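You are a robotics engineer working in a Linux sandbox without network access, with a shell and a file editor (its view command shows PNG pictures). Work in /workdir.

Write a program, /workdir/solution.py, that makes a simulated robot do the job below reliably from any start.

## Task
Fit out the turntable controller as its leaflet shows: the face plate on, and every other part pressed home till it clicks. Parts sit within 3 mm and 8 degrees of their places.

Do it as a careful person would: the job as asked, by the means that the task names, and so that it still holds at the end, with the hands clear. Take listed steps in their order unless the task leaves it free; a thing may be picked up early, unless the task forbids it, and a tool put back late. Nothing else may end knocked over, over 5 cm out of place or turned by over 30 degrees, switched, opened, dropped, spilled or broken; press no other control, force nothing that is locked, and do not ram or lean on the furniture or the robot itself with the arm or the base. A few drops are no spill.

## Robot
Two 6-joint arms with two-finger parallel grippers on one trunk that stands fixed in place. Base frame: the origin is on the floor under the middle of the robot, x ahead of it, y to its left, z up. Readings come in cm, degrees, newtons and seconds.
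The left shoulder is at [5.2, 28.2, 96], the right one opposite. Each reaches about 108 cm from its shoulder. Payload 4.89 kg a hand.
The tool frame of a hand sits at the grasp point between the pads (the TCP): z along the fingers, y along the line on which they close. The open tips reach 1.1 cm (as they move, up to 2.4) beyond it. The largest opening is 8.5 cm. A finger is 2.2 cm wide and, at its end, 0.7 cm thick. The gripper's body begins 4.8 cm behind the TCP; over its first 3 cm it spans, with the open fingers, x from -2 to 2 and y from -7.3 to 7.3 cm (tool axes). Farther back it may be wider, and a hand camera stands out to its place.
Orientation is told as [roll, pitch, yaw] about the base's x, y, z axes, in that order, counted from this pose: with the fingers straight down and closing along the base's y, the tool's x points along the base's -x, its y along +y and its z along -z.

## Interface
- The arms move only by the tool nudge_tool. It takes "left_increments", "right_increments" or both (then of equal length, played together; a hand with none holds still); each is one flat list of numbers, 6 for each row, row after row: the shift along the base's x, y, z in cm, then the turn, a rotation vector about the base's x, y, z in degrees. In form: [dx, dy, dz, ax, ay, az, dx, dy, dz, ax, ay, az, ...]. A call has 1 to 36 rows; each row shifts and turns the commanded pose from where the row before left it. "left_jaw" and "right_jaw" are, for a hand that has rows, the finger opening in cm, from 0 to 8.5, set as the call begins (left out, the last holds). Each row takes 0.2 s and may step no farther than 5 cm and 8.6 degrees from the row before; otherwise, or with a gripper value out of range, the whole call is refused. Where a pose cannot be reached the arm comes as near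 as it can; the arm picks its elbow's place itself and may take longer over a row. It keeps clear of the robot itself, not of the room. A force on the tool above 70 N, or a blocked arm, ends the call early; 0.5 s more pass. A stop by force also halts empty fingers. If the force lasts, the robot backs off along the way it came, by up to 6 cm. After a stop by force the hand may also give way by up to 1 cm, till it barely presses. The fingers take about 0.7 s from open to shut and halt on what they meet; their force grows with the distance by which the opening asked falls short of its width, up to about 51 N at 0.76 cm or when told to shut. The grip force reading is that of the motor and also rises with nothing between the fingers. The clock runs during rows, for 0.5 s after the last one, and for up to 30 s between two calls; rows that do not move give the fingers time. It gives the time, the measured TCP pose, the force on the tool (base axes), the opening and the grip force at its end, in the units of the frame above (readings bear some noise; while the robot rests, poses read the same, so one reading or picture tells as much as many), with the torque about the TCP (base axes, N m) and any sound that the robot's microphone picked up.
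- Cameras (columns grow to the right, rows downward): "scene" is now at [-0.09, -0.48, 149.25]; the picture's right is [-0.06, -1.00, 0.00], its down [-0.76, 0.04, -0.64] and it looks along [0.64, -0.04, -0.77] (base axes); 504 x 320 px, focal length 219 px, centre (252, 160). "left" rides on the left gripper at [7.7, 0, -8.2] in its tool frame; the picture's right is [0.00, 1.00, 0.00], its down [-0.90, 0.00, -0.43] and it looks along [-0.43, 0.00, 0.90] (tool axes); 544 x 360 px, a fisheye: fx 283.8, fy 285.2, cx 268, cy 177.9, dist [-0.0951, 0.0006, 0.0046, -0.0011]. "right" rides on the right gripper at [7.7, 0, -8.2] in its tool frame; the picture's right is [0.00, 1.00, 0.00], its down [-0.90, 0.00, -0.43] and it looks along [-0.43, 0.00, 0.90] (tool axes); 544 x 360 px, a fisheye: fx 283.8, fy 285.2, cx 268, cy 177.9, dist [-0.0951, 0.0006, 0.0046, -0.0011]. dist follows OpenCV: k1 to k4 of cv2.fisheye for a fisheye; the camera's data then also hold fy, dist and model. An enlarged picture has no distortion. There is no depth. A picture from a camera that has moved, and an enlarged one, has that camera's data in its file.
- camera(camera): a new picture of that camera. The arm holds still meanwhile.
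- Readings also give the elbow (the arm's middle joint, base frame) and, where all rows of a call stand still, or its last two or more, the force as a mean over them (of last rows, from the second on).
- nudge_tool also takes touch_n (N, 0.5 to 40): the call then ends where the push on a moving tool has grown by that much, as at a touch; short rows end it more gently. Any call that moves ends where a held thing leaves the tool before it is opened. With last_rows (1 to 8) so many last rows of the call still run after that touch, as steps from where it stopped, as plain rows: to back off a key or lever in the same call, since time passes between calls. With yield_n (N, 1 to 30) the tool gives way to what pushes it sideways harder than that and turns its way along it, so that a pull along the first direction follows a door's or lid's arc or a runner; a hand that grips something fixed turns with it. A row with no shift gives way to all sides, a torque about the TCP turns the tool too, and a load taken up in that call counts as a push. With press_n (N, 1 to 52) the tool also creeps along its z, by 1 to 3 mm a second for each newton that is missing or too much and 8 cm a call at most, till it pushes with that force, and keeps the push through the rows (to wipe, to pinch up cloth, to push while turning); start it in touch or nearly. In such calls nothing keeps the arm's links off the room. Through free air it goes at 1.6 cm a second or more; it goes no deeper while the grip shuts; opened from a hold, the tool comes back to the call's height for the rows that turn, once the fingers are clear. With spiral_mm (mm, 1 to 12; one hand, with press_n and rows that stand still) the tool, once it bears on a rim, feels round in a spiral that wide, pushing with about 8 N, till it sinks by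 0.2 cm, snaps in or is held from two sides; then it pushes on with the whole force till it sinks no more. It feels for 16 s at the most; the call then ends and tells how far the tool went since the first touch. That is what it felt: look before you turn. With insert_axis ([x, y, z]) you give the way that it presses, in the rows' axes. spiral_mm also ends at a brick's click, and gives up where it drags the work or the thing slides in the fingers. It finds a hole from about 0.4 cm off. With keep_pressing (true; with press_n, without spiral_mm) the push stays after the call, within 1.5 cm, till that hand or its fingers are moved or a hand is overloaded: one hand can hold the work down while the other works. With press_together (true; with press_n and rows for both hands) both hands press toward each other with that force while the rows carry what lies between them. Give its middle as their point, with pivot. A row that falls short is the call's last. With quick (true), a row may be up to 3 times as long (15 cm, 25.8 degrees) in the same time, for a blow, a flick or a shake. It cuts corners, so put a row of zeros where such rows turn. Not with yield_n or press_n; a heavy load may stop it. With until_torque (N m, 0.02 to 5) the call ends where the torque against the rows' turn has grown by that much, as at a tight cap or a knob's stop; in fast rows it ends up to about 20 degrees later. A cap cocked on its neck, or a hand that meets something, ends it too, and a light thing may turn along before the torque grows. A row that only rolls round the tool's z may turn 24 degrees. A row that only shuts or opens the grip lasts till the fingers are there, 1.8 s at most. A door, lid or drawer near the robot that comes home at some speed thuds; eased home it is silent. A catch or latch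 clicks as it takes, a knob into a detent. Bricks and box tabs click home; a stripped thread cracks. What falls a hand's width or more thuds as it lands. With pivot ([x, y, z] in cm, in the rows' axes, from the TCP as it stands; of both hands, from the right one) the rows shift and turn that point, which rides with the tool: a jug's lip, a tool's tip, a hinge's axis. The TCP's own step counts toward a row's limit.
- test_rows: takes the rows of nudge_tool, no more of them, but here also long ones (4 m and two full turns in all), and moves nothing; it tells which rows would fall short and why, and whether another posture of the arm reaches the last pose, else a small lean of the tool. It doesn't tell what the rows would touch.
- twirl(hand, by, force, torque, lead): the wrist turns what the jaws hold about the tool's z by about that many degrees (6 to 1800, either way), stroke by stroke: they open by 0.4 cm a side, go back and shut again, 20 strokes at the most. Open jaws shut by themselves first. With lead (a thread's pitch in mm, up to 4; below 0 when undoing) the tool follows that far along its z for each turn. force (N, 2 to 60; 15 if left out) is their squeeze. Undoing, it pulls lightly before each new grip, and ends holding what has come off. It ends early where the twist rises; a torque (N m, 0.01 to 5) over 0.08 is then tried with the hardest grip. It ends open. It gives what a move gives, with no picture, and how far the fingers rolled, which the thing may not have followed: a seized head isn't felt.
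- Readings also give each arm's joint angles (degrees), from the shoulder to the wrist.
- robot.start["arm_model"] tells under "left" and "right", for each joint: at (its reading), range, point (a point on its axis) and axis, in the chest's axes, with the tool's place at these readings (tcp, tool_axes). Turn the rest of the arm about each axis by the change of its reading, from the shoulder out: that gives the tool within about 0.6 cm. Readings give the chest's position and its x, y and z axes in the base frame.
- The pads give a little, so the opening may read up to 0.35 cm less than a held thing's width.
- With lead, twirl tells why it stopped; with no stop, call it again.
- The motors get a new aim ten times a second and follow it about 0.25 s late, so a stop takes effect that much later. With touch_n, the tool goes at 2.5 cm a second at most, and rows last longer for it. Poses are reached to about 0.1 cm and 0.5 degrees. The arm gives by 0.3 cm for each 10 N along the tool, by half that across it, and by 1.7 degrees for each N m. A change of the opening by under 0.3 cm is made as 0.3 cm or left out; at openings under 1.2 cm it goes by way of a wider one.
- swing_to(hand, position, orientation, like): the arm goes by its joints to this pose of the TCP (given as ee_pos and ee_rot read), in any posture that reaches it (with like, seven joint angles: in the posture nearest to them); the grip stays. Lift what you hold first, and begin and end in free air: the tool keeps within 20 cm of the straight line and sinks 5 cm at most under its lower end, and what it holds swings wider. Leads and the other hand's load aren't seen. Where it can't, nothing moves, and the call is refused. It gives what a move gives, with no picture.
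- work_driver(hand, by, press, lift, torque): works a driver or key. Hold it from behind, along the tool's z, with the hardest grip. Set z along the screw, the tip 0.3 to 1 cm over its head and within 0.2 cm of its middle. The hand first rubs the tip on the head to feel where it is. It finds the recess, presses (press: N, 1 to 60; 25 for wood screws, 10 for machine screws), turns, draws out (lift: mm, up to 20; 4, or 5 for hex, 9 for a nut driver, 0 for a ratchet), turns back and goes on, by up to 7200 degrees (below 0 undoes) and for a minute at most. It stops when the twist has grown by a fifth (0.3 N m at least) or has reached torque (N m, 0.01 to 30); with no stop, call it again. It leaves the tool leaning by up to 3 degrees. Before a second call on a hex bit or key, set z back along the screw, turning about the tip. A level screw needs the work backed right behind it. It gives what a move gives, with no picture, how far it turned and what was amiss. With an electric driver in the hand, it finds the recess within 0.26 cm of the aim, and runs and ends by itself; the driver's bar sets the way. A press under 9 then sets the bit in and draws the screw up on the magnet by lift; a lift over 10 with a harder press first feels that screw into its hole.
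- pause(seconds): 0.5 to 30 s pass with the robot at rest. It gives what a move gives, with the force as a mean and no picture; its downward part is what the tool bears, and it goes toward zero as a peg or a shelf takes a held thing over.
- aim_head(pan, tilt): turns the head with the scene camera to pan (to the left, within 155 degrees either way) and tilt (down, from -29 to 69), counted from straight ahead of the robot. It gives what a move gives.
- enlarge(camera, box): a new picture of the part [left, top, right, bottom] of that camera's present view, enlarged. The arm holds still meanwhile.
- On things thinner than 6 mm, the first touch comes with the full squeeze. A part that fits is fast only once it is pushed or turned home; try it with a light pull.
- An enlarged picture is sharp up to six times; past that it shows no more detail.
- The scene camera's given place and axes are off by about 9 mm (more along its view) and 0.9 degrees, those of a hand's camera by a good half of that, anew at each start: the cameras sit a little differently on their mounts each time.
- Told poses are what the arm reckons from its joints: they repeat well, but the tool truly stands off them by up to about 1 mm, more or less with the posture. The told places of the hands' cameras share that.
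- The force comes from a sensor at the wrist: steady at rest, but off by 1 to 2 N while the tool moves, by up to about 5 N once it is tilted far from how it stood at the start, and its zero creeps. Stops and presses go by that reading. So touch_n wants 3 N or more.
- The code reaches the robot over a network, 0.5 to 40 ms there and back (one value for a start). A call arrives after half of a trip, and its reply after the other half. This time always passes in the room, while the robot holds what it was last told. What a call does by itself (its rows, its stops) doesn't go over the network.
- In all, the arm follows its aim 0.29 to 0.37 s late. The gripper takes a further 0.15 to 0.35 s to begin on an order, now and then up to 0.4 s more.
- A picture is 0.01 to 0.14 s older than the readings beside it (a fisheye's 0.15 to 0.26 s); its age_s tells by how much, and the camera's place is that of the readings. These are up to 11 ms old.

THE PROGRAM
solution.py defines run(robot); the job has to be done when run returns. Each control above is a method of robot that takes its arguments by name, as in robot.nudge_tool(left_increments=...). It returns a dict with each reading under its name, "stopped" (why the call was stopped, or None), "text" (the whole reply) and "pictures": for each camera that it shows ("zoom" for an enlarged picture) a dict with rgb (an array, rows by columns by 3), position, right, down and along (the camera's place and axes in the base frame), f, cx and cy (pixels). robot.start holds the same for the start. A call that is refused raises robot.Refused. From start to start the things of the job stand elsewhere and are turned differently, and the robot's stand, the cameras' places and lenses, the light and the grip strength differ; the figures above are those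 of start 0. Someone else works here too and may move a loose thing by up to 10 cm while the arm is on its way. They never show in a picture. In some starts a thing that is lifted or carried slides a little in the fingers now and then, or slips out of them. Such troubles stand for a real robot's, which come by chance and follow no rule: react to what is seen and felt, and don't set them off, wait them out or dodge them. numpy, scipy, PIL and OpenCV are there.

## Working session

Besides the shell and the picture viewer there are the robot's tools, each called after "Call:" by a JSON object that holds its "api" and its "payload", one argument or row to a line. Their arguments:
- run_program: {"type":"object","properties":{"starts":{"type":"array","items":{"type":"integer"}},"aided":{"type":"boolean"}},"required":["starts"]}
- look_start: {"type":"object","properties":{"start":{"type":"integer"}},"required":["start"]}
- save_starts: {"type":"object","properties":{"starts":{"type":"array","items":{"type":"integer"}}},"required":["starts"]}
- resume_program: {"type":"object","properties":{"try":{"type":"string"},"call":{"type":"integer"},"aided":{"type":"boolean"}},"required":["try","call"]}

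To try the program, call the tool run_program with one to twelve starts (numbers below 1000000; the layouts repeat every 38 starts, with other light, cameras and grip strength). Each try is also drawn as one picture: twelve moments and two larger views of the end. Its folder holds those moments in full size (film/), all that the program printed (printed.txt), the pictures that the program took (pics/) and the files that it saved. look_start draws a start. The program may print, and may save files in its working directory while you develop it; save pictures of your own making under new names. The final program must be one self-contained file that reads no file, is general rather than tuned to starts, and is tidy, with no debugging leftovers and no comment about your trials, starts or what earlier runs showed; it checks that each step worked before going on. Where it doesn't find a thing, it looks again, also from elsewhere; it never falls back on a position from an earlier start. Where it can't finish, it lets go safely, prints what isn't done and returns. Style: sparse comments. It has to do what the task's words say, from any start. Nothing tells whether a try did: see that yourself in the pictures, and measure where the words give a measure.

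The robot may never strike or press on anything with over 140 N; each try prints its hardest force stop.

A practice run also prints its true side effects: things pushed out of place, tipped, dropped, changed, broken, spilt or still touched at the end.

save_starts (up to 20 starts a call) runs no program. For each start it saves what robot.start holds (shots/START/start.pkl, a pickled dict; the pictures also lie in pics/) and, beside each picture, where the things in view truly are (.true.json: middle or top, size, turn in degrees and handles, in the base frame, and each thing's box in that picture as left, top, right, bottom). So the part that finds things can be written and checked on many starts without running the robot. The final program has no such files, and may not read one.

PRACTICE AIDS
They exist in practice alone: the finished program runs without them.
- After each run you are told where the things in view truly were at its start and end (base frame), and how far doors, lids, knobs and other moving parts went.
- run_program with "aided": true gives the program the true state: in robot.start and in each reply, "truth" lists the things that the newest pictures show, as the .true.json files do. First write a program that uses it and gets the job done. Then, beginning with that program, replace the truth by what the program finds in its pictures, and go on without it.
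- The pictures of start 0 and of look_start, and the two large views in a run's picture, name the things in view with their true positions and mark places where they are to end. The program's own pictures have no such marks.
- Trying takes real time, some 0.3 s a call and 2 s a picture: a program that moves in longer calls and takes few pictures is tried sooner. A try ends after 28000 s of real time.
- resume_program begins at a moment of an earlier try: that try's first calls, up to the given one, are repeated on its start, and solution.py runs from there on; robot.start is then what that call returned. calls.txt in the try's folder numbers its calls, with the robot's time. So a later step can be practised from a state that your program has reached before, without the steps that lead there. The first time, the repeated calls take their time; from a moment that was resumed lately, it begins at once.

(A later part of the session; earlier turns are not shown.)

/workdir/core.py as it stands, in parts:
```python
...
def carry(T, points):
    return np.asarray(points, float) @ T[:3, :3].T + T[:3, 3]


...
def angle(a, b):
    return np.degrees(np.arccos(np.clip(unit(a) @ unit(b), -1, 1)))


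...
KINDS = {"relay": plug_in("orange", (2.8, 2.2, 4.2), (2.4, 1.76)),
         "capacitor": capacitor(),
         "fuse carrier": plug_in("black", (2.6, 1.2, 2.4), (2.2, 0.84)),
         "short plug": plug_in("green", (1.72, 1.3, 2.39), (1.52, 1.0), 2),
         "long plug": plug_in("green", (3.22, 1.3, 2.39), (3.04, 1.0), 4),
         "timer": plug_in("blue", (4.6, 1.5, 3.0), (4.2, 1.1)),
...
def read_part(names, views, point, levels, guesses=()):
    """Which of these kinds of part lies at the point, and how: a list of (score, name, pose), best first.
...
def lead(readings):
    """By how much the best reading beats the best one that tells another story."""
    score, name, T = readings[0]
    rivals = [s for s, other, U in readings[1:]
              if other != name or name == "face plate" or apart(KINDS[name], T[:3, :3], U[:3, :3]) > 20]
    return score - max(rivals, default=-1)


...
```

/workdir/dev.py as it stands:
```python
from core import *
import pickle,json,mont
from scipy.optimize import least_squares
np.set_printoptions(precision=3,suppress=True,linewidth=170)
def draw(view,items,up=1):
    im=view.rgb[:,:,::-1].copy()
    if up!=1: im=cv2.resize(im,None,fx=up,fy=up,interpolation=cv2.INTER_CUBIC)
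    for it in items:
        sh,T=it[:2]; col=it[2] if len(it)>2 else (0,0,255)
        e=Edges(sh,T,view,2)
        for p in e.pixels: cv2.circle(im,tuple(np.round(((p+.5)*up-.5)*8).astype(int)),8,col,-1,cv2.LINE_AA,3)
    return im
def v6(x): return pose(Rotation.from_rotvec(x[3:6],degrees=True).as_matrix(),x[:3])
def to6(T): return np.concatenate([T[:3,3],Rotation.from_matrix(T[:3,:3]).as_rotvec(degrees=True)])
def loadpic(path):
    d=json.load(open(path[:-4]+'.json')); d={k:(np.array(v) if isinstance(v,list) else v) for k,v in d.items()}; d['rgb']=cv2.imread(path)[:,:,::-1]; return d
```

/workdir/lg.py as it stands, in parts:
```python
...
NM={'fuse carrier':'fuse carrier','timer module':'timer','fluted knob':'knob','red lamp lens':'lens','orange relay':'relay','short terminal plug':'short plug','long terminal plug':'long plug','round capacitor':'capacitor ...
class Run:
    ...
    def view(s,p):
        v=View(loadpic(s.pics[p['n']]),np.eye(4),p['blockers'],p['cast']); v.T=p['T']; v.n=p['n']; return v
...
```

```bash
cd /workdir && cat src/m_work.py
```

```text
# ---------------------------------------------------------------- doing the job

FORCES = 8, 17, 27, 38, 52


class Step:
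    """A part, its pose on the chassis, and how far it sinks from where it first meets its seat."""

    def __init__(self, name, xy, height=PCB, depth=RIM - PCB):
        self.name, self.seat, self.depth = name, pose(p=(*xy, height)), depth
        self.kind, self.snaps = KINDS[name], name != "face plate"

    def nearest(self, T):
        """The seat, spun as far as the part's symmetry allows towards pose T on the chassis."""
        if self.kind.round:
            return pose(swing(T[:3, 2], Z) @ T[:3, :3], self.seat[:3, 3])
        return self.seat @ pose(turn(Z, 180 * (self.snaps and T[0, 0] < 0)))

    def stages(self, chassis, T):
        """The poses near T that the part has when it is home, half in, and on the rim."""
        seat = self.nearest(inverse(chassis) @ T)
        return [chassis @ shifted(seat, up * self.depth * Z) for up in (0, 0.5, 1)]

    def misplaced(self, T):
        """How far a part at pose T is from the seat: sideways, upward and in degrees."""
        off = T[:3, 3] - self.seat[:3, 3]
        return np.hypot(*off[:2]), off[2], np.linalg.norm(turn_between(T, self.nearest(T)))

    def entered(self, T):
        aside, above, turned = self.misplaced(T)
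        return aside < 0.3 and above < (self.depth + 0.15 if self.snaps else 0.8) and turned < 11

    def home(self, T):
        aside, above, turned = self.misplaced(T)
        return aside < 0.25 and above < 0.2 and turned < 6


LEAFLET = [Step("relay", BORES["relay"][0]), Step("capacitor", CAP_RING),
           Step("fuse carrier", BORES["fuse 1"][0]), Step("fuse carrier", BORES["fuse 2"][0]),
           Step("short plug", BORES["short"][0]), Step("long plug", BORES["long"][0]), Step("timer", BORES["timer"][0]),
           Step("face plate", (0, LAMP[1]), 3.35, 1.55), Step("knob", SHAFTS[0], 5.0, 1.15),
           Step("knob", SHAFTS[1], 5.0, 1.15), Step("lens", LAMP, 4.87, 0.85)]


def overlap(kind, T, view):
    """How well a part at pose T covers the patch of its colour: 0 to 1."""
    outline = outline_near(view, kind.colour, carry(T, kind.middle), 0.5)
    if outline is None:
        return 0.0
    a, b = cv2.convexHull(outline), cv2.convexHull(np.float32(view.project(carry(T, kind.corners))))
    return cv2.intersectConvexConvex(a, b)[0] / max(cv2.contourArea(a), cv2.contourArea(b))


class Fitter:
    def __init__(self, robot):
        self.bench = Bench(robot)
        self.step, self.done = None, []

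    # -- finding and taking

    def fetch(self):
        """A loose part for this step, looked at closely; the bench is searched anew while there is none."""
        bench, name = self.bench, self.step.name
        for again in range(4):
            if again and not (again == 2 and self.search_chassis(bench.chassis)):
                bench.survey(wide=again > 1)
            while True:
                known = [part for part in bench.loose if part.name == name]
                if known:
                    return known[0]
                unknown = [part for part in bench.loose if part.colour == KINDS[name].colour and part.name is None]
                if not unknown:
                    break
                bench.inspect(unknown[0])
        return None

    def search_chassis(self, T, views=None):
        bench = self.bench
        views = views or bench.review()
        return bench.search_chassis(self.step.name, views, self.step.stages(bench.chassis, T))

    def recover(self, part, T, views=None):
        """Looks for a part that was last known at pose T, and then for whatever else has moved."""
        bench, point = self.bench, carry(T, part.kind.middle)
        if bench.on_chassis(point, 1 + part.kind.radius) and self.search_chassis(T, views):
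            return
        landed = shifted(T, (bench.level - lowest(part.kind, T)) * Z)
        guess = Part(part.colour, np.array([*point[:2], bench.level + 0.8]), T=landed)
        bench.loose.insert(0, guess)
        if bench.on_chassis(point) or not bench.inspect(guess):
            bench.survey()

    def confirm(self, part, view):
        """Checks that a part still lies where it was seen, and sharpens its pose."""
        give = (0.5, 0.5, 0.08), (1.5, 1.5, 8)
        T, support = firm_match(part.kind.shape, part.T, [view], 0.3, give, 0.45)
        plain = part.colour != "white" and not self.bench.on_chassis(part.point, 1.5)
        if support < 0.25 or (plain and support + overlap(part.kind, T, view) < 1.05):
            return False
        part.put(T)
        return True

    def pick(self, part, move):
        bench, hand = self.bench, move.hand
        if not bench.travel(hand, bench.over(hand, part.T @ move.grasp, OPEN), OPEN):
            return False
        if not self.confirm(part, hand.photo(part.point, part.kind.radius + 2.2, bench.screens())):
            return False
        goal = part.T @ move.grasp
        way = way_out(goal)
        hand.send([STILL] * 3, jaw=move.gape)
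        near = shifted(goal, 0.6 * way)
        if hand.slide(shifted(goal, 4.5 * way)) and hand.slide(near, 0.5, touch_n=5):
            hand.settle(near, 0.15)
            if not hand.slide(goal, 0.1, rest=1, touch_n=4):
                hand.slide(shifted(hand.T, 0.12 * way), rest=1)
        if np.linalg.norm(hand.T[:3, 3] - goal[:3, 3]) < 0.45:
            hand.grip(0)
            if (0.7 if move.rough else move.width - 0.35) < hand.opening < move.width + 0.35:
                held = inverse(hand.T) @ part.T
                R = swing(held[:3, :3] @ move.grasp[:3, 1], Y) @ held[:3, :3]
                part.put(pose(R, carry(held, part.kind.middle) * (1, 0, 1) - R @ part.kind.middle))
                bench.loose.remove(part)
                hand.load = part
                hand.slide(shifted(hand.T, 1.5 * way), 0.5)
                return True
            hand.grip(move.gape)
        hand.slide(shifted(hand.T, 3 * way), 1)
        return False

    def check_load(self, hand, view, slack):
        """Measures how the part sits in the fingers, where it may have slid; tells whether it was made out."""
        part, view = hand.load, view.within(hand.T)

        def fit(slid, swung, slack):
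            R = turn(Y, swung)
            guess = pose(R, part.point - R @ part.point + slid) @ part.T
            give = (slack, 0.05, slack), (1, 30 * slack, 1)
            return match(part.kind.shape, guess, [view], (0.14, 0.09, 0.05, 0.03), give)

        T, support = fit(0 * Z, 0, slack)
        if support < 0.33:
            slides = 0 * Z, 0.4 * Z, 0.8 * Z, 1.3 * Z, -0.4 * Z, 0.4 * X, -0.4 * X
            others = [fit(slid, swung, 0.3) for slid in slides for swung in (0, 13, -13, 26, -26)]
            T, support = max([(T, support)] + [f for f in others if f[1] > support + 0.28], key=lambda f: f[1])
        if support > 0.25:
            part.put(T)
        return support > 0.25

    def fits_at(self, hand, T):
        """Whether the hand, without its load, has room at pose T."""
        bench = self.bench
        boxes = np.vstack([body_boxes(hand.side, T), moved(finger_boxes(hand.opening), T)])
        return Posture(hand.side, T).ok and clearance(boxes, np.vstack([bench.ground(), bench.standing()]))[0] > -0.12

    # -- putting down

    def let_go(self, hand, wider):
        part, hand.load = hand.load, None
        part.put(hand.T @ part.T)
        hand.grip(hand.opening + wider)
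        hand.slide(shifted(hand.T, 2.5 * Z), 0.8)
        return part

    def set_down(self, hand, goal, tool, doubted=False):
        """Lowers the load till it touches: to the goal, or if it sits ill in the fingers with the hand at pose tool."""
        bench, part = self.bench, hand.load
        if not bench.travel(hand, bench.over(hand, tool)):
            tool = shifted(hand.T, (tool[2, 3] - hand.T[2, 3]) * Z)
        seen = self.check_load(hand, hand.photo(carry(hand.T, part.point), part.kind.radius + 1.2), 0.2)
        now = (hand.T @ part.T)[:3, :3]
        better = pose(swing(now @ goal[2, :3], Z) @ now, goal[:3, 3]) @ inverse(part.T)
        if seen and np.linalg.norm(better[:3, 3] - tool[:3, 3]) < 2.5 and self.fits_at(hand, better):
            tool = better
        hand.slide(pose(tool[:3, :3], (*tool[:2, 3], max(hand.T[2, 3], tool[2, 3] + 1.5))))
        if hand.slide(shifted(tool, 0.6 * Z), 0.4, touch_n=5):
            hand.slide(shifted(tool, -1.2 * Z), 0.07, touch_n=3)
        self.let_go(hand, 1.6)
        placed, tipped = at_rest(part.kind, part.T)
        if seen and not doubted and tipped < 12 and abs(lowest(part.kind, placed) - bench.level) < 0.5:
            part.put(shifted(placed, (bench.level - lowest(part.kind, placed)) * Z))
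            bench.loose.insert(0, part)
        else:
            self.recover(part, part.T)

    def line_up(self, hand, step):
        """Brings the load just over its seat, by what the camera shows of both. Gives the hand's pose for home."""
        bench, part, chassis = self.bench, hand.load, self.bench.chassis
        for round_ in range(4):
            view = hand.photo(carry(chassis, step.seat[:3, 3] + step.depth * Z), 7 if round_ else 9)
            if not self.check_load(hand, view, 0.1 if round_ else 0.2):
                return None
            view.blockers += part.kind.shape.placed(hand.T @ part.T)
            chassis, support = firm_match(bench.assembly, chassis, [view], 0.3, CHASSIS_GIVE, 0.6)
            goal = chassis @ step.nearest(inverse(chassis) @ hand.T @ part.T) @ inverse(part.T)
            if support < 0.4 or not self.fits_at(hand, goal):
                return None
            off = hand.T[:3, 3] - goal[:3, 3]
            if np.hypot(*off[:2]) < 0.3 and off[2] < step.depth + 0.9:
                hand.settle(shifted(goal, max(off[2], step.depth + 0.25) * Z), 0.08)
                return goal
            hand.slide(shifted(goal, max(off[2], step.depth + 0.5) * Z))
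            hand.slide(shifted(goal, (step.depth + 0.5) * Z), 0.4, rest=3, touch_n=5)
        return None

    def insert(self, move, step):
        """Presses the load into its seat and lets go. Tells whether it clicked; None if it is still held."""
        bench, hand = self.bench, move.hand
        if not bench.travel(hand, bench.over(hand, move.goal @ move.grasp)):
            return None
        for _ in range(2):
            goal = self.line_up(hand, step)
            if goal is None:
                return None
            if not step.snaps:
                hand.slide(shifted(goal, 0.3 * Z), 0.15, touch_n=4)
            clicked = hand.press(FORCES if step.snaps else FORCES[:1], goal[2, 3] + (0.35 if step.kind.round else -1))
            if clicked or (clicked is not None and hand.T[2, 3] - goal[2, 3] < 0.45):
                self.let_go(hand, LET_GO)
                return clicked
            hand.slide(shifted(hand.T, (step.depth + 0.3) * Z), 0.3)
            hand.slide(shifted(goal, (step.depth + 0.7) * Z), 0.3, rest=3, touch_n=5)
        return None

    def poke(self, strokes):
        """Of strokes (start, way), takes the first with room and brings shut finger tips just over its start.

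        Gives the hand and the way, or None.
        """
        bench, choices = self.bench, []
        room, clutter = bench.standing(), bench.clutter()
        for (rank, (start, way)), hand, yaw in itertools.product(enumerate(strokes), bench.hands, range(0, 360, 30)):
            T = pose(upright(heading(bench.chassis) + yaw), start + (tip_reach(0) + 0.5) * Z)
            arm, boxes = Posture(hand.side, T), hand.boxes(T, 0)
            gap = clearance(boxes, room, np.outer((0, 0.5, 1), way) - 0.5 * Z, 1.0).min()
            gap += clearance(boxes, clutter, enough=0.3)[0]
            if arm.ok:
                dislike = 8 * rank + 20 * (hand is not bench.hand) + 0.1 * abs(arm.wrist[2]) - 100 * gap
                choices.append((dislike, hand, T, way))
        for _, hand, T, way in sorted(choices, key=lambda choice: choice[0])[:4]:
            bench.use(hand)
            if bench.travel(hand, bench.over(hand, T, OPEN), 0):
                hand.slide(T, 0.4, touch_n=5)
                hand.settle(pose(T[:3, :3], (*T[:2, 3], hand.T[2, 3])), 0.12)
                return hand, way
        return None, None

    def push(self, part, step):
        """Presses a part that stands in its seat with the shut finger tips. Tells whether it clicked."""
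        hand, _ = self.poke([(carry(part.T, (0 if step.snaps else 2.9, 0, part.kind.size[2])), -step.depth / 2 * Z)])
        if hand is None:
            return False
        clicked = hand.press(FORCES if step.snaps else FORCES[:2])
        hand.slide(shifted(hand.T, 3 * Z), 1)
        return clicked

    def shove(self, part):
        """Slides a face plate that lies against the chassis along it, so that an end comes to stand out."""
        middle = np.array([*part.point[:2], self.bench.level])
        outward = middle - self.bench.chassis[:3, 3]
        along = unit(part.T[:3, 0] * (1, 1, 0))
        along *= np.copysign(1, along @ outward)
        aside = unit(outward - (outward @ along) * along)
        hand, way = self.poke([(middle - behind * way + out * aside, (behind - 5.5) * way)
                               for way in (along, -along) for behind in (11.7, 15) for out in (1.6, 0.6)])
        if hand:
            hand.slide(shifted(hand.T, way), 0.4, touch_n=4)
            hand.slide(shifted(hand.T, 3 * Z - 0.5 * unit(way)), 1)
            part.put(shifted(part.T, 5 * unit(way)))

    # -- the steps

    def check(self, part, step, clicked, pushed):
        """Looks at a part that was left in its seat. If it is home it joins the assembly, else it is loose again."""
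        bench = self.bench
        seat = step.nearest(inverse(bench.chassis) @ part.T)
        views = bench.review(step.kind.shape.placed(seat))
        fits = [match(step.kind.shape, T, list(views.values()), (0.14, 0.08, 0.05, 0.03), (0.3, 5))
                for T in step.stages(bench.chassis, part.T)]
        T, support = max(fits, key=lambda fit: fit[1])
        seen, local = support > 0.58, inverse(bench.chassis) @ T
        if clicked or (seen and step.home(local) and (pushed or not step.snaps)):
            part.put(seat)
            bench.fitted.append(part)
            bench.assembly = bench.assembly.joined(step.kind.shape, seat)
            bench.record = views
            return True
        if seen and step.entered(local):
            part.put(T)
            bench.loose.insert(0, part)
        else:
            self.recover(part, part.T, views)
        return False

    def handle(self, part, step, history):
        """Makes one move with a part. Tells whether it clicked; None if it wasn't left in its seat."""
        bench, origin = self.bench, part.T
        planner = Planner(bench, part, bench.chassis @ step.seat, history)
        move = planner.best()
        if (move is None or move.rough) and bench.inspect_round(part):
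            return None
        if move is None:
            bench.loose.remove(part)
            beside = bench.on_chassis(part.point, 4.5) and not bench.on_chassis(part.point)
            if step.name == "face plate" and beside and abs(part.T[2, 0]) < 0.35:
                self.shove(part)
            self.recover(part, part.T)
            return None
        hand = move.hand
        try:
            if not self.pick(part, move):
                print(f"The {step.name} was not gripped; looking for it again.")
                history.grips.append((origin @ move.grasp)[:3, :3])
                bench.loose.remove(part)
                self.recover(part, origin)
            elif not move.seated:
                history.shifts += not move.rough and move.goal[2, :3] @ origin[2, :3] > 0.9
                history.spots.append(carry(move.goal, part.kind.middle))
                self.set_down(hand, move.goal, move.goal @ move.grasp, doubted=move.rough)
            else:
                clicked = self.insert(move, step)
                if clicked is not None:
                    return clicked
                print(f"The {step.name} did not go in; setting it down for a new grip.")
                history.grips.append((origin @ move.grasp)[:3, :3])
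                place = planner.spare_place(move, origin)
                history.spots.append(place[:3, 3])
                self.set_down(hand, place, place @ move.grasp, doubted=True)
                bench.review()
        except Slipped:
            print(f"The {step.name} slipped out of the fingers; looking for it.")
            self.let_go(hand, 0)
            self.recover(part, part.T)
        return None

    def fit(self, step):
        bench, history, pushes = self.bench, History(), 0
        self.step = step
        for _ in range(14):
            part = self.fetch()
            if part is None:
                break
            push = pushes < 2 and step.entered(inverse(bench.chassis) @ part.T)
            pushes = pushes + 1 if push else 0
            if push:
                bench.loose.remove(part)
            clicked = self.push(part, step) if push else self.handle(part, step, history)
            if clicked is not None and self.check(part, step, clicked, push):
                return True
        return False

    def work(self):
        bench = self.bench
        bench.find_board()
        bench.find_chassis()
        bench.use(bench.hand)
        bench.survey()
        bench.record = bench.review()
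        for step in LEAFLET:
            if not self.fit(step):
                raise GiveUp(f"the {step.name} could not be fitted")
            self.done.append(step)

    def finish(self):
        """Lowers whatever is still held, lets go of it and takes both hands away."""
        bench = self.bench
        for hand in bench.hands:
            if hand.load:
                hand.load = None
                hand.slide(shifted(hand.T, -12 * Z), 0.3, touch_n=4)
                hand.grip(hand.opening + 1.5)
        leave = bench.park if len(self.done) == len(LEAFLET) else bench.withdraw
        for hand in sorted(bench.hands, key=lambda hand: hand is not bench.hand):
            leave(hand)


def run(robot):
    fitter = Fitter(robot)
    try:
        fitter.work()
    except Exception as reason:
        print("Stopped:", repr(reason))
    fitter.finish()
    left = [step.name for step in LEAFLET if step not in fitter.done]
    print("Not fitted: " + ", ".join(left) if left else "All parts are fitted.")
```

```bash
cd /workdir && cat y5.py bench_parts.py build.py x_log.py x_job.py; ls
```

```text
from lg import *
ims=[];lab=[]
for spec in sys.argv[1:]:
    s,n=spec.split(':'); r=Run(s); e=[e for e in r.calls('read_part') if e[1]<=int(n)][-1]
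    names,vs,pt,lv=e[4][:4]; vs=[r.view(v) for v in vs]; R=read_part(names,vs,pt,lv); print(spec,[(round(a,2),b,round(angle(T[:3,2],Z))) for a,b,T in R[:4]],vs[0].cast)
    for v in vs:
        im=draw(v,[(KINDS[R[0][1]].shape,R[0][2])] if R else [])
        for dk,c in((False,(0,255,255)),(True,(0,255,0))):
            o=outline_near(v,KINDS[names[0]].colour,pt,1.5,dk)
            if o is not None: cv2.polylines(im,[np.int32(o)],True,c,2)
        ims.append(im[72:472,72:472]); lab.append(f'{s}:{v.n}')
        px=np.int32(v.project(pt)); rgb=v.soft[px[1],px[0]]; g=surroundings(v,v.scale(pt))[px[1],px[0]]
        print(v.n,rgb.round(),g.round(),(tint(rgb)-v.cast).round(2),(tint(g)-v.cast).round(2),'ratio %.2f'%(rgb.mean()/g.mean()))
mont.mont(ims,4,(340,340),labels=lab)
from lg import *
import time
ims=[];lab=[];res=[]
for d in sys.argv[1:]:
    r=Run(d); last=None
    for e in r.log:
        if e[0]!='call': continue
        if e[3]=='read_part': last=e
        if e[3]=='inspect':
            if last is not None:
                names,vs,pt,lv=last[4]; t=r.near(pt)
                if np.linalg.norm(pt-t['centre'])<2 and NM[t['name']] in names:
                    vs=[r.view(v) for v in vs]
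                    for k in range(2,len(vs)+1):
                        R=read_part(names,vs[:k],pt,lv)
                        if not R: print(d,e[1],k,'none'); continue
                        sc,n,T=R[0]; off=carry(T,KINDS[n].middle)-t['centre']; ok=n==NM[t['name']] and np.abs(off).max()<.3 and abs(angle(T[:3,2],Z)-t['tilt'])<5
                        res.append((n,ok,sc,lead(R)))
                        if not ok or sc<.25 or lead(R)<.1: print(d,e[1],k,t['name'],n,'ok' if ok else 'WRONG','%.2f %.2f'%(sc,lead(R)),round(angle(T[:3,2],Z)),t['tilt'])
            last=None
for n in KINDS:
    a=np.array([x[1:] for x in res if x[0]==n],float)
    if len(a): print(n,len(a),a[:,0].mean().round(2),'score',np.percentile(a[:,1],[0,50]).round(2),'lead',np.percentile(a[:,2],[0,50]).round(2))
import glob,sys
src='\n'.join(open(f).read().rstrip('\n')+'\n' for f in sorted(glob.glob('/workdir/src/?_*.py')))
open('/workdir/core.py','w').write(src)
if len(sys.argv)>1:
    extra=''.join('\n\n'+open(f).read() for f in sys.argv[1:] if f!='final')
    open('/workdir/solution.py','w').write(src+extra)
import pickle,time,traceback
LOG=[]; NPIC=[0]; SEEN={}
class Spy:
    def __init__(s,r): s._r=r; s.start=r.start; s.Refused=r.Refused; s.n=0; s.t=0; s.last=r.start; s.truth=[]
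    def __getattr__(s,k):
        f=getattr(s._r,k)
        def call(**a):
            r=f(**a); s.n+=1; s.t=r.get('t',s.t); s.last=r; s.truth=r.get('truth',s.truth) or s.truth
            for t in r.get('truth',[]): SEEN[(t['name'],round(t['centre'][0]/1.5),round(t['centre'][1]/1.5))]=t
            if k=='nudge_tool':
                h='left' if 'left_increments' in a else 'right'
                extra=[l for l in r['text'].split('\n') if not l.startswith(('left_','right_','chest','head','t:','left joints','right joints'))]+[q for q in r if 'sound' in q]
                LOG.append(('move',s.n,s.t,h,len(a[h+'_increments'])//6,{q:v for q,v in a.items() if 'incr' not in q},r[h+'_ee_pos'],r[h+'_ee_rot'],r[h+'_wrist_force'],r[h+'_opening'],r['stopped'],extra))
            if k=='enlarge': LOG.append(('note',s.n,s.t,'truth',[t for t in r.get('truth',[]) if 'cloth' not in t['name']]))
            if k=='test_rows' and 'short' in r['text']: LOG.append(('note',s.n,s.t,'short',r['text'][:200]))
            return r
        return call
SPY=[None]
def note(*a): LOG.append(('note',SPY[0].n,SPY[0].t,*a))
def pack(v): return dict(n=v.n,T=v.T.copy(),told=v.told,f=v.f,centre=v.centre,cast=v.cast,blockers=list(v.blockers))
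_vi=View.__init__
def _init(s,*a,**k): _vi(s,*a,**k); s.n=SPY[0].n
View.__init__=_init
def plain(x):
    if isinstance(x,View): return pack(x)
    if isinstance(x,(list,tuple)): return [plain(y) for y in x]
    if isinstance(x,Kind): return next(n for n in KINDS if KINDS[n] is x)
    if isinstance(x,Shape): return next((n for n in KINDS if KINDS[n].shape is x),'assembly')
    if isinstance(x,Part): return dict(name=x.name,colour=x.colour,point=x.point,T=x.T)
    if isinstance(x,Hand): return x.side
    if isinstance(x,Step): return x.name
    if isinstance(x,np.ndarray): return x.copy()
    if isinstance(x,(int,float,str,bool,type(None),np.floating,np.bool_)): return x
    return str(type(x))
def watch(owner,name):
    f=owner[name] if isinstance(owner,dict) else getattr(owner,name)
    def g(*a,**k):
        before=plain(a); n=SPY[0].n; t0=time.process_time()
        try: r=f(*a,**k)
        except BaseException as e: LOG.append(('call',SPY[0].n,SPY[0].t,name,before,repr(e),n,0)); raise
        LOG.append(('call',SPY[0].n,SPY[0].t,name,before,plain(r),n,time.process_time()-t0)); return r
    owner.__setitem__(name,g) if isinstance(owner,dict) else setattr(owner,name,g)
for _n in('read_part','read_plate','calibration','find_leaflet','find_chassis','sightings','board_in_scene'): watch(globals(),_n)
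watch(Bench,'inspect')
def logged(f):
    def run(robot):
        SPY[0]=Spy(robot)
        try: f(SPY[0])
        except Exception: traceback.print_exc()
        finally: pickle.dump((LOG,list(SEEN.values())),open('log.pkl','wb')); print('calls',SPY[0].n,'t',SPY[0].t,'cpu',round(time.process_time()))
    return run
watch(globals(),'firm_match'); watch(globals(),'overlap'); watch(globals(),'fallen_at')
for _n in('confirm','pick','check_load','set_down','insert','line_up','push','recover','fits_at'): watch(Fitter,_n)
def state(b): return dict(board=b.board,chassis=b.chassis,leaflet=b.leaflet,cloth=b.cloth,loose=plain(b.loose),fitted=plain(b.fitted),hands=[h.T for h in b.hands],hand=b.hand.side)
_best=Planner.best
def best(s):
    t0=time.process_time(); st=state(s.bench); m=_best(s)
    note('plan',s.part.name,s.part.T,m and dict(hand=m.hand.side,grasp=m.grasp,width=m.width,gape=m.gape,goal=m.goal,seated=m.seated,rough=m.rough),time.process_time()-t0,st,s.seat,s.history.shifts,list(s.history.grips),list(s.history.spots)); return m
Planner.best=best
_sv=Bench.survey
def survey(b,**k): _sv(b,**k); note('map',b.board,b.chassis,b.leaflet,b.cloth,plain(b.loose))
Bench.survey=survey
_rv=Bench.review
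def review(b,*a):
    v=_rv(b,*a); note('review',{n:dict(pack(w),chassis=w.chassis) for n,w in v.items()},state(b)); return v
Bench.review=review
_sc=Bench.search_chassis
def search_chassis(b,name,views,guesses):
    rec={n:dict(pack(w),chassis=w.chassis) for n,w in b.record.items()}; now={n:dict(pack(w),chassis=w.chassis) for n,w in views.items()}; n0=SPY[0].n
    r=_sc(b,name,views,guesses); note('search',name,rec,now,state(b),r,n0,[t for t in SPY[0].truth]); return r
Bench.search_chassis=search_chassis
_ck=Fitter.check
def check(f,part,step,clicked,pushed):
    got=[]; _m=globals()['match']
    def m(*a,**k):
        r=_m(*a,**k)
        if a[0] is step.kind.shape and len(got)<3: got.append((np.round(step.misplaced(inverse(f.bench.chassis)@r[0]),2),round(r[1],2)))
        return r
    globals()['match']=m
    try: r=_ck(f,part,step,clicked,pushed)
    finally: globals()['match']=_m
    note('check',step.name,clicked,pushed,r,max(got,key=lambda g:g[1])); return r
Fitter.check=check
_cl=Fitter.check_load
def check_load(f,hand,view,slack):
    T0=hand.load.T.copy(); got=[]; _m=globals()['match']
    def m(*a,**k): r=_m(*a,**k); got.append(r[1]); return r
    globals()['match']=m
    try: r=_cl(f,hand,view,slack)
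    finally: globals()['match']=_m
    note('load',hand.load.name,T0,hand.load.T.copy(),hand.T.copy(),got[0],max(got),pack(view),slack); return r
Fitter.check_load=check_load
run=logged(run)
bench_parts.py
build.py
core.py
dev.py
ds.py
e021.txt
ed.py
g.pkl
g2.pkl
g3.pkl
g4.pkl
lg.py
lib0.py
meas.py
mix.py
mont.py
odd.py
pics
rp.py
runs
shots
simplan.py
solution.py
solution_021.py
src
src_v1
src_v2
src_v3
src_v4
src_v5
src_v6
start0
t1.py
t2.py
t3.py
t4.py
t5.py
t6.py
t7.py
tab.py
tr.py
u1.py
u2.py
u3.py
u4.py
u5.py
u6.py
v1.py
v10.py
v11.py
v2.py
v3.py
v4.py
v5.py
v6.py
v7.py
v8.py
v9.py
w1.py
w2.py
w3.py
w4.py
w5.py
w6.py
x_data.py
x_drop.py
x_job.py
x_log.py
x_look.py
x_mix.py
x_off.py
x_plate.py
x_plate2.py
x_plate3.py
x_probe.py
x_run.py
y1.py
y2.py
y3.py
y4.py
y5.py
```

```bash
cd /workdir && cat lg.py; ls runs | tail -40; nproc; cat ed.py
```

```text
from dev import *
import glob,os,sys
NM={'fuse carrier':'fuse carrier','timer module':'timer','fluted knob':'knob','red lamp lens':'lens','orange relay':'relay','short terminal plug':'short plug','long terminal plug':'long plug','round capacitor':'capacitor','face plate':'face plate'}
class Run:
    def __init__(s,d):
        s.d=d if os.path.exists(d) else sorted(glob.glob(f'runs/*_start{d}'))[-1]; s.log,s.truth=pickle.load(open(s.d+'/log.pkl','rb'))
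        fs=sorted((f for f in glob.glob(s.d+'/pics/*.png') if not os.path.basename(f).startswith('000')),key=lambda f:int(os.path.basename(f).split('_')[0]))
        ns=[int(l.split()[0]) for l in open(s.d+'/calls.txt') if l.split()[3] in('camera','enlarge')]
        if len(ns)!=len(fs): print('pics',len(fs),'calls',len(ns))
        s.pics=dict(zip(ns,fs))
    def view(s,p):
        v=View(loadpic(s.pics[p['n']]),np.eye(4),p['blockers'],p['cast']); v.T=p['T']; v.n=p['n']; return v
    def calls(s,name): return [e for e in s.log if e[0]=='call' and e[3]==name]
    def notes(s,name): return [e for e in s.log if e[0]=='note' and e[3]==name]
    def near(s,p): return min((t for t in s.truth if t['name'] in NM),key=lambda t:np.linalg.norm(np.array(t['centre'])-p))
    def G(s,n): return next((pose(turn(Z,t['yaw']),(*t['centre'][:2],t['foot_top_z'][0])) for t in s.truth if t['name']==n),None)
    def im(s,n): return cv2.imread(s.pics[n])
def survey_report(r,full=False):
    print('==',r.d)
    for e in r.calls('calibration'): print(' calib n',e[1],'t',e[2],to6(e[5][0]).round(2),'misfit %.3f'%e[5][2])
    for e in r.notes('map')[:1]:
        for n,T in zip(('blue work board','controller chassis','controller leaflet'),e[4:7]):
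            if r.G(n) is not None: print(' ',n[-7:],T is not None and to6(inverse(r.G(n))@T)[[0,1,2,5]].round(2),end='')
        print(' cloth',len(e[7]))
    last=None; got=[]
    for e in r.log:
        if e[0]=='move' and e[10]: print('  stop',e[1],e[3],e[10],e[6])
        if e[0]=='call' and e[3] in('read_part','read_plate'): last=e
        if e[0]=='call' and e[3]=='inspect':
            p=e[4][1]; t=r.near(p['point']); dist=np.linalg.norm(p['point']-t['centre']); R=last and last[5]
            if e[5] and R:
                sc,n,T=R[0]; k=KINDS[n]; off=carry(T,k.middle)-t['centre']; got.append(t); nv=len(last[4][1 if last[3]=='read_part' else 0])
                bad=n!=NM[t['name']] or np.abs(off).max()>.25 or abs(angle(T[:3,2],Z)-t['tilt'])>4 or lead(R)<.1 and n!='face plate' or sc<.25
                if full or bad or nv>2: print(f"  n{e[1]} {t['name'][:12]:12} {n:12} views {nv} sc {sc:.2f} lead {lead(R):.2f} tilt {angle(T[:3,2],Z):.0f}/{t['tilt']}",off.round(2),'BAD' if bad else '')
            else: print(f"  n{e[6]}-{e[1]} dropped {p['colour']}",p['point'].round(1),t['name'],'%.1f'%dist,R and '%.2f'%R[0][0])
            last=None
    for t in r.truth:
        if t['name'] in NM and not any(np.linalg.norm(np.subtract(t['centre'],g['centre']))<1 for g in got): print('  MISSED',t)
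if __name__=='__main__':
    for d in sys.argv[1:]: survey_report(Run(d))
024_start18
024_start22
024_start25
024_start32
024_start34
024_start37
025_start18
025_start22
025_start25
025_start32
025_start34
025_start37
026_start18
026_start25
026_start3
026_start34
027_start1520
027_start1521
027_start1522
027_start1523
027_start1524
027_start1525
027_start1526
027_start1527
027_start1528
027_start1529
027_start1530
027_start1557
028_start1522
028_start1531
028_start1532
028_start1533
028_start1534
028_start1535
028_start1536
028_start1537
028_start1538
028_start1539
028_start1540
028_start1541
2
def sub(p,a,b):
    s=open(p).read(); assert s.count(a)==1,(p,a,s.count(a)); open(p,'w').write(s.replace(a,b))
def between(p,a,b,new):
    s=open(p).read(); i=s.index(a); j=len(s) if b is None else s.index(b,i); open(p,'w').write(s[:i]+new+s[j:])
```

```bash
cd /workdir && python3 tr.py runs/028_start1539 300 420 | cut -c1-220 | head -80
```

```text
300 440 l20  [71.42  1.69 83.78] [  0.  -0. -41.] F [-1. -1.  0.] w 1.25
301   match assembly [-0.14 -0.05  0.   -0.29  0.05  0.19] 0.79
301 301 fits_at True
302 441 l1  [71.33  1.79 83.76] [ -0.   1. -41.] F [-1. -1.  1.] w 1.25
303 443 l6 touch_n=5 [71.32  1.66 82.86] [ -0.   1. -41.] F [-1. -1.  0.] w 1.25
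304   match assembly [ 0.02  0.   -0.01  0.09 -0.24  0.04] 0.83
304 304 fits_at True
305 444 l2  [71.23  1.79 82.88] [ -0.  -0. -41.] F [-0. -0.  0.] w 1.25
300 305 line_up 
306 446 l6 press_n=8 [71.29  1.74 82.02] [ -0.  -0. -41.] F [-2. -0.  8.] w 1.25
307 448 l6 press_n=17 [71.29  1.74 81.84] [ -0.  -0. -41.] F [-5.  2. 16.] w 1.25
308 450 l6 press_n=27 [71.31  1.74 81.49] [ -0.  -0. -41.] F [-3. -1. 26.] w 1.25 heard: snap
309 452 l9 press_n=3 [71.3   1.75 81.49] [ -0.  -0. -41.] F [ 2. -4.  3.] w 1.25
310 455 l5 jaw=1.95 [71.3   1.75 81.5 ] [ -0.  -0. -41.] F [-1. -1.  1.] w 1.92
311 456 l4  [71.27  1.74 83.89] [ -0.  -0. -41.] F [-1.  0. -0.] w 1.92
297 311 insert True
312 458 l1  [71.26  1.77 86.63] [ -1.   0. -41.] F [-0. -1. -0.] w 1.92
314 464 l22 jaw=8.5 [65.76  3.7  93.07] [   0.   35. -180.] F [-0.  0.  0.] w 8.51
317 467 l14 jaw=8.5 [79.47  9.81 94.75] [   1.  -24. -121.] F [-1. -1.  1.] w 8.51
320 470 l12 jaw=8.5 [78.54  3.63 96.09] [  -0.   -9. -179.] F [-1. -0.  1.] w 8.51
321   match assembly [-0.11 -0.06 -0.01 -0.2  -0.09  0.27] 0.71
321 NOTE check fuse carrier True False True (array([ 0.08, -0.06,  0.92]), 0.71)
323 473 l7 jaw=8.5 [86.41 10.73 89.97] [  0.  -8. 180.] F [-1. -1.  1.] w 8.51
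326 478 l20 jaw=8.5 [88.13 15.34 86.94] [  0. -24. -60.] F [ 0. -0.  1.] w 8.51
327   read knob sc 0.23 lead 0.19 tilt 87 [90.26 10.82 75.09]
328 479 l1  [88.12 15.35 87.54] [  0. -24. -60.] F [-1. -0.  1.] w 8.51
330 484 l18 jaw=8.5 [86.21  8.38 86.94] [ -0. -24.  30.] F [-1. -0.  0.] w 8.51
331   read knob sc 0.48 lead 0.39 tilt 89 [90.28 10.84 75.13]
321 331 inspect black [90.1 10.7 75.5] True
333 488 l12 jaw=8.5 [ 78.75 -13.99  86.37] [ 0. 35. 60.] F [-0. -0.  0.] w 8.51
336 491 l12 jaw=8.5 [ 73.67 -18.14  86.95] [  0. -24.  30.] F [-0. -0. -0.] w 8.51
337   read knob sc 0.21 lead 0.04 tilt 92 [ 77.9  -15.73  75.97]
339 496 l18 jaw=8.5 [ 75.45 -11.19  86.9 ] [  0. -24. -60.] F [-0.  0.  1.] w 8.51
340   read knob sc 0.11 lead 0.08 tilt 92 [ 77.97 -15.68  75.16]
342 499 l8 jaw=8.5 [ 78.08 -13.99  87.92] [ -0.  -8. -90.] F [-1.  0.  1.] w 8.51
343   read knob sc 0.07 lead 0.05 tilt 92 [ 78.04 -15.65  75.11]
331 343 inspect black [ 78.  -15.3  75.5] True
345 504 l15 jaw=8.5 [67.24 30.07 89.99] [  0.  -8. -60.] F [-0. -0.  1.] w 8.51
348 508 l17 jaw=8.5 [60.03 31.72 86.86] [ -0. -24.  30.] F [-0. -0.  1.] w 8.51
351 512 l17 jaw=8.5 [66.87 29.93 86.85] [  0. -24. 120.] F [-1. -1.  0.] w 8.51
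354 514 l6 jaw=8.5 [62.49 37.4  90.02] [  0.  -8. 120.] F [-1. -1. -0.] w 8.51
343 355 inspect black [65.5 33.2 75.5] False
357 516 l5 jaw=8.5 [68.15 33.81 89.84] [ -0.  -8. 120.] F [-1. -0.  0.] w 8.51
360 520 l16 jaw=8.5 [65.59 28.13 87.04] [  0. -24.  30.] F [0. 0. 0.] w 8.51
355 361 inspect black [70.  30.7 75.5] False
361 361 inspect black [83.2 25.7 75.5] False
363 522 l8 jaw=8.5 [66.83 43.52 89.9 ] [-0. -8. 60.] F [-0. -1. -1.] w 8.51
366 527 l18 jaw=8.5 [69.41 37.8  86.92] [  0. -24. 150.] F [-1. -0.  0.] w 8.51
361 367 inspect black [65.1 40.4 75.5] False
369 530 l12 jaw=8.5 [41.66 21.31 89.84] [  0.  -8. 150.] F [-0. -0.  0.] w 8.51
372 534 l16 jaw=8.5 [42.34 15.17 87.06] [ -0. -24.  60.] F [-1. -0.  0.] w 8.51
367 373 inspect black [44.8 19.6 75.5] False
375 538 l15 jaw=8.5 [ 79.49 -12.24  88.33] [-0.  8. 90.] F [-1. -1.  0.] w 8.51
378 542 l16 jaw=8.5 [ 74.58 -20.46  86.92] [  0. -24.   0.] F [-0.  0.  0.] w 8.51
379   read knob sc 0.81 lead 0.56 tilt 0 [ 79.6  -20.38  75.74]
373 379 inspect black [ 79.6 -19.8  75.5] True
381 547 l16 jaw=8.5 [79.37 27.91 89.92] [-0. -8. 30.] F [-0. -0. -0.] w 8.51
384 551 l17 jaw=8.5 [73.79 30.44 86.94] [  0. -24. -60.] F [-0. -0.  1.] w 8.51
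379 385 inspect black [76.3 26.1 75.5] False
387 554 l13 jaw=8.5 [ 54.87   1.34 103.65] [ -0.  35. -90.] F [-1. -1.  0.] w 8.51
390 557 l10 jaw=8.5 [ 71.5   22.26 106.33] [  0.  22. -60.] F [-1. -1.  1.] w 8.51
393 560 l9 jaw=8.5 [ 75.67  18.37 106.19] [ -0.  -8. -30.] F [-1. -0.  0.] w 8.51
396 562 l8 jaw=8.5 [ 63.2    5.46 106.15] [ -0.  -8. -30.] F [-1.  0.  1.] w 8.51
399 564 l7 jaw=8.5 [ 71.78  -5.8  102.6 ] [  0. -24. -30.] F [-0.  0.  0.] w 8.51
402 566 l8 jaw=8.5 [ 84.43   7.23 102.59] [ -0. -24. -30.] F [-0.  0.  1.] w 8.51
403 MAP 12 []
405 573 l17 jaw=8.5 [34.04 16.06 89.98] [ -0.  -8. -30.] F [-1. -0.  0.] w 8.51
408 578 l19 jaw=8.5 [28.44 13.5  86.95] [  0. -24.  60.] F [ 0. -0.  1.] w 8.51
411 581 l12 jaw=8.5 [31.55 12.84 86.94] [  0. -24. 120.] F [-1. -0.  1.] w 8.51
412   read fuse carrier sc -0.53 lead 0.02 tilt 49 [29.36 17.8  74.74]
414 589 l36 jaw=8.5 [31.58 21.12 86.94] [  -8.  -22. -106.] F [-0. -1.  1.] w 8.51
415 591 l5 jaw=8.5 [31.59 21.64 86.91] [   0.  -24. -120.] F [-1. -1.  2.] w 8.51
403 416 inspect black [30.9 17.9 75.5] False
418 595 l17 jaw=8.5 [65.8   3.66 93.1 ] [  -0.   35. -180.] F [-0.  0.  1.] w 8.51
```

```bash
cd /workdir && cat > z1.py <<'E'
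# black read_part benchmark over logged runs
from lg import *
import core,collections
def cases(dirs,colour='black'):
    for d in dirs:
        if not os.path.exists(d+'/log.pkl'): continue
        r=Run(d); last=None; truth=[]
        for e in r.log:
            if e[0]=='note' and e[3]=='truth': truth=e[4]
            if e[0]!='call': continue
            if e[3]=='read_part': last=e; tl=truth
            if e[3]=='inspect':
                if last is not None and KINDS[last[4][0][0]].colour==colour:
                    names,vs,pt,lv=last[4][:4]
                    c=[t for t in tl if t['name'] in NM and NM[t['name']] in names and np.linalg.norm(pt-t['centre'])<2]
                    yield r,e[1],names,vs,pt,lv,(c[0] if c else None)
                last=None
if __name__=='__main__':
    out=sys.argv[1]; res={}
    for r,n,names,vs,pt,lv,t in cases(sys.argv[2:]):
        vs=[r.view(v) for v in vs]
        for k in range(2,len(vs)+1):
            R=read_part(names,vs[:k],pt,lv)
            if not R: res[r.d,n,k]=(t and NM[t['name']],None,False,-1,0); continue
            sc,nm,T=R[0]; ok=bool(t) and nm==NM[t['name']] and np.abs(carry(T,KINDS[nm].middle)-t['centre']).max()<.3 and abs(angle(T[:3,2],Z)-t['tilt'])<6
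            res[r.d,n,k]=(t and NM[t['name']],nm,ok,sc,lead(R))
    pickle.dump(res,open(out,'wb'))
E
cat dev.py | head -20; python3 build.py; time (OMP_NUM_THREADS=1 python3 z1.py b0a.pkl runs/027_* & OMP_NUM_THREADS=1 python3 z1.py b0b.pkl runs/028_*; wait)
```

```text
from core import *
import pickle,json,mont
from scipy.optimize import least_squares
np.set_printoptions(precision=3,suppress=True,linewidth=170)
def draw(view,items,up=1):
    im=view.rgb[:,:,::-1].copy()
    if up!=1: im=cv2.resize(im,None,fx=up,fy=up,interpolation=cv2.INTER_CUBIC)
    for it in items:
        sh,T=it[:2]; col=it[2] if len(it)>2 else (0,0,255)
        e=Edges(sh,T,view,2)
        for p in e.pixels: cv2.circle(im,tuple(np.round(((p+.5)*up-.5)*8).astype(int)),8,col,-1,cv2.LINE_AA,3)
    return im
def v6(x): return pose(Rotation.from_rotvec(x[3:6],degrees=True).as_matrix(),x[:3])
def to6(T): return np.concatenate([T[:3,3],Rotation.from_matrix(T[:3,:3]).as_rotvec(degrees=True)])
def loadpic(path):
    d=json.load(open(path[:-4]+'.json')); d={k:(np.array(v) if isinstance(v,list) else v) for k,v in d.items()}; d['rgb']=cv2.imread(path)[:,:,::-1]; return d
real	0m47.127s
user	1m27.038s
sys	0m1.098s
```

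```bash
cd /workdir && cat > z2.py <<'E'
import pickle,sys,numpy as np
def load(p):
    r={}
    for s in 'ab': r.update(pickle.load(open(p+s+'.pkl','rb')))
    return r
rs=[load(p) for p in sys.argv[1:]]
for p,r in zip(sys.argv[1:],rs):
    real=[v for v in r.values() if v[0]]; ph=[v for v in r.values() if not v[0]]
    print(p,'real',len(real),'ok',sum(v[2] for v in real),'sure&ok',sum(v[2] and v[3]>.25 and v[4]>.1 for v in real),'sure&wrong',sum((not v[2]) and v[3]>.25 and v[4]>.1 for v in real),'mean sc %.3f'%np.mean([v[3] for v in real]),'phantoms',len(ph),'accepted',sum(v[3]>.03 for v in ph))
for k in rs[0]:
    vs=[r[k] for r in rs]
    if any(v[0] and not(v[2] and v[3]>.25 and v[4]>.1) or (not v[0] and v[3]>.03) for v in vs): print(k,vs[0][0],*['| %s %s %.2f %.2f'%(v[1],'ok' if v[2] else 'WRONG',v[3],v[4]) for v in vs])
E
python3 z2.py b0
```

```text
b0 real 127 ok 111 sure&ok 102 sure&wrong 0 mean sc 0.470 phantoms 37 accepted 0
('runs/027_start1520', 537, 2) knob | knob WRONG -0.41 0.04
('runs/027_start1526', 186, 2) fuse carrier | fuse carrier ok 0.10 0.04
('runs/027_start1527', 733, 2) knob | fuse carrier WRONG -0.33 0.05
('runs/027_start1530', 174, 2) fuse carrier | fuse carrier WRONG 0.12 0.20
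('runs/028_start1531', 173, 2) fuse carrier | fuse carrier WRONG 0.02 0.05
('runs/028_start1531', 258, 2) knob | knob ok 0.02 0.01
('runs/028_start1531', 258, 3) knob | knob WRONG 0.03 0.03
('runs/028_start1531', 258, 4) knob | knob WRONG -0.07 0.13
('runs/028_start1534', 264, 2) fuse carrier | knob WRONG 0.12 0.01
('runs/028_start1534', 264, 3) fuse carrier | knob WRONG 0.07 0.01
('runs/028_start1534', 264, 4) fuse carrier | fuse carrier ok 0.21 0.23
('runs/028_start1537', 193, 2) fuse carrier | fuse carrier WRONG 0.10 0.14
('runs/028_start1537', 193, 3) fuse carrier | fuse carrier WRONG 0.03 0.10
('runs/028_start1537', 193, 4) fuse carrier | fuse carrier ok 0.22 0.37
('runs/028_start1539', 331, 2) knob | knob ok 0.23 0.19
('runs/028_start1539', 343, 2) fuse carrier | knob WRONG 0.21 0.04
('runs/028_start1539', 343, 3) fuse carrier | knob WRONG 0.11 0.08
('runs/028_start1539', 343, 4) fuse carrier | knob WRONG 0.07 0.05
('runs/028_start1540', 247, 2) fuse carrier | fuse carrier ok 0.08 0.31
('runs/028_start1540', 247, 3) fuse carrier | fuse carrier ok -0.01 0.20
('runs/028_start1540', 247, 4) fuse carrier | fuse carrier ok -0.07 0.22
('runs/028_start1540', 310, 2) fuse carrier | knob WRONG -0.15 0.06
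('runs/028_start1540', 310, 3) fuse carrier | knob WRONG -0.19 0.06
('runs/028_start1540', 310, 4) fuse carrier | fuse carrier ok 0.10 0.33
('runs/028_start1541', 303, 2) fuse carrier | knob WRONG 0.03 0.07
```

```bash
cd /workdir && python3 y5.py runs/028_start1531:258 runs/028_start1534:264 runs/028_start1537:193 runs/028_start1540:247 runs/028_start1540:310
```

```text
runs/028_start1531:258 [(np.float64(-0.07), 'knob', 168), (np.float64(-0.2), 'knob', 72), (np.float64(-0.2), 'fuse carrier', 89), (np.float64(-0.22), 'knob', 159)] [-0.009 -0.034]
249 [37. 38. 37.] [108. 127. 131.] [-0.01 -0.  ] [-0.15  0.06] ratio 0.31
252 [54. 56. 56.] [153. 189. 192.] [-0.03  0.04] [-0.2   0.05] ratio 0.31
255 [70. 72. 70.] [140. 169. 182.] [-0.02  0.  ] [-0.18  0.1 ] ratio 0.43
258 [34. 36. 34.] [ 85. 103. 115.] [-0.03 -0.  ] [-0.17  0.14] ratio 0.34
runs/028_start1534:264 [(np.float64(0.21), 'fuse carrier', 90), (np.float64(0.21), 'fuse carrier', 90), (np.float64(-0.02), 'knob', 94), (np.float64(-0.03), 'fuse carrier', 88)] [-0.021 -0.008]
255 [ 99. 102. 101.] [115. 140. 147.] [-0.    0.01] [-0.17  0.05] ratio 0.75
258 [58. 59. 58.] [ 93. 112. 121.] [ 0. -0.] [-0.16  0.08] ratio 0.54
261 [54. 56. 55.] [ 83. 104. 116.] [-0.01 -0.01] [-0.2   0.11] ratio 0.55
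264 [60. 63. 62.] [118. 149. 167.] [-0.03 -0.  ] [-0.21  0.11] ratio 0.43
runs/028_start1537:193 [(np.float64(0.22), 'fuse carrier', 90), (np.float64(-0.16), 'knob', 90), (np.float64(-0.18), 'knob', 105), (np.float64(-0.21), 'fuse carrier', 177)] [ 0.022 -0.018]
184 [119. 117. 115.] [146. 169. 170.] [-0.    0.01] [-0.17  0.02] ratio 0.72
187 [69. 68. 66.] [ 83.  97. 107.] [-0.   -0.01] [-0.17  0.11] ratio 0.70
190 [52. 51. 48.] [ 98. 108. 115.] [ 0.   -0.03] [-0.12  0.08] ratio 0.47
193 [68. 66. 65.] [138. 150. 154.] [-0.   -0.01] [-0.1   0.04] ratio 0.45
runs/028_start1540:247 [(np.float64(-0.07), 'fuse carrier', 108), (np.float64(-0.07), 'fuse carrier', 108), (np.float64(-0.08), 'fuse carrier', 109), (np.float64(-0.08), 'fuse carrier', 110)] [ 0.044 -0.095]
238 [60. 58. 51.] [119. 138. 136.] [-0.02 -0.02] [-0.19  0.08] ratio 0.43
241 [104. 101.  91.] [135. 161. 158.] [-0.01  0.  ] [-0.22  0.07] ratio 0.65
244 [67. 64. 59.] [137. 156. 156.] [-0.    0.01] [-0.17  0.09] ratio 0.42
247 [44. 42. 36.] [ 99. 117. 122.] [ 0.02 -0.04] [-0.21  0.14] ratio 0.36
runs/028_start1540:310 [(np.float64(0.1), 'fuse carrier', 110), (np.float64(-0.23), 'fuse carrier', 82), (np.float64(-0.25), 'knob', 139), (np.float64(-0.26), 'fuse carrier', 83)] [ 0.043 -0.094]
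301 [48. 46. 41.] [ 89. 108. 107.] [-0.   -0.01] [-0.22  0.09] ratio 0.45
304 [111. 106.  94.] [151. 173. 161.] [-0.   -0.02] [-0.18  0.02] ratio 0.64
307 [30. 28. 23.] [130. 133. 124.] [ 0.04 -0.06] [-0.06  0.03] ratio 0.21
310 [55. 52. 46.] [136. 148. 133.] [-0.   -0.03] [-0.13 -0.01] ratio 0.37
```

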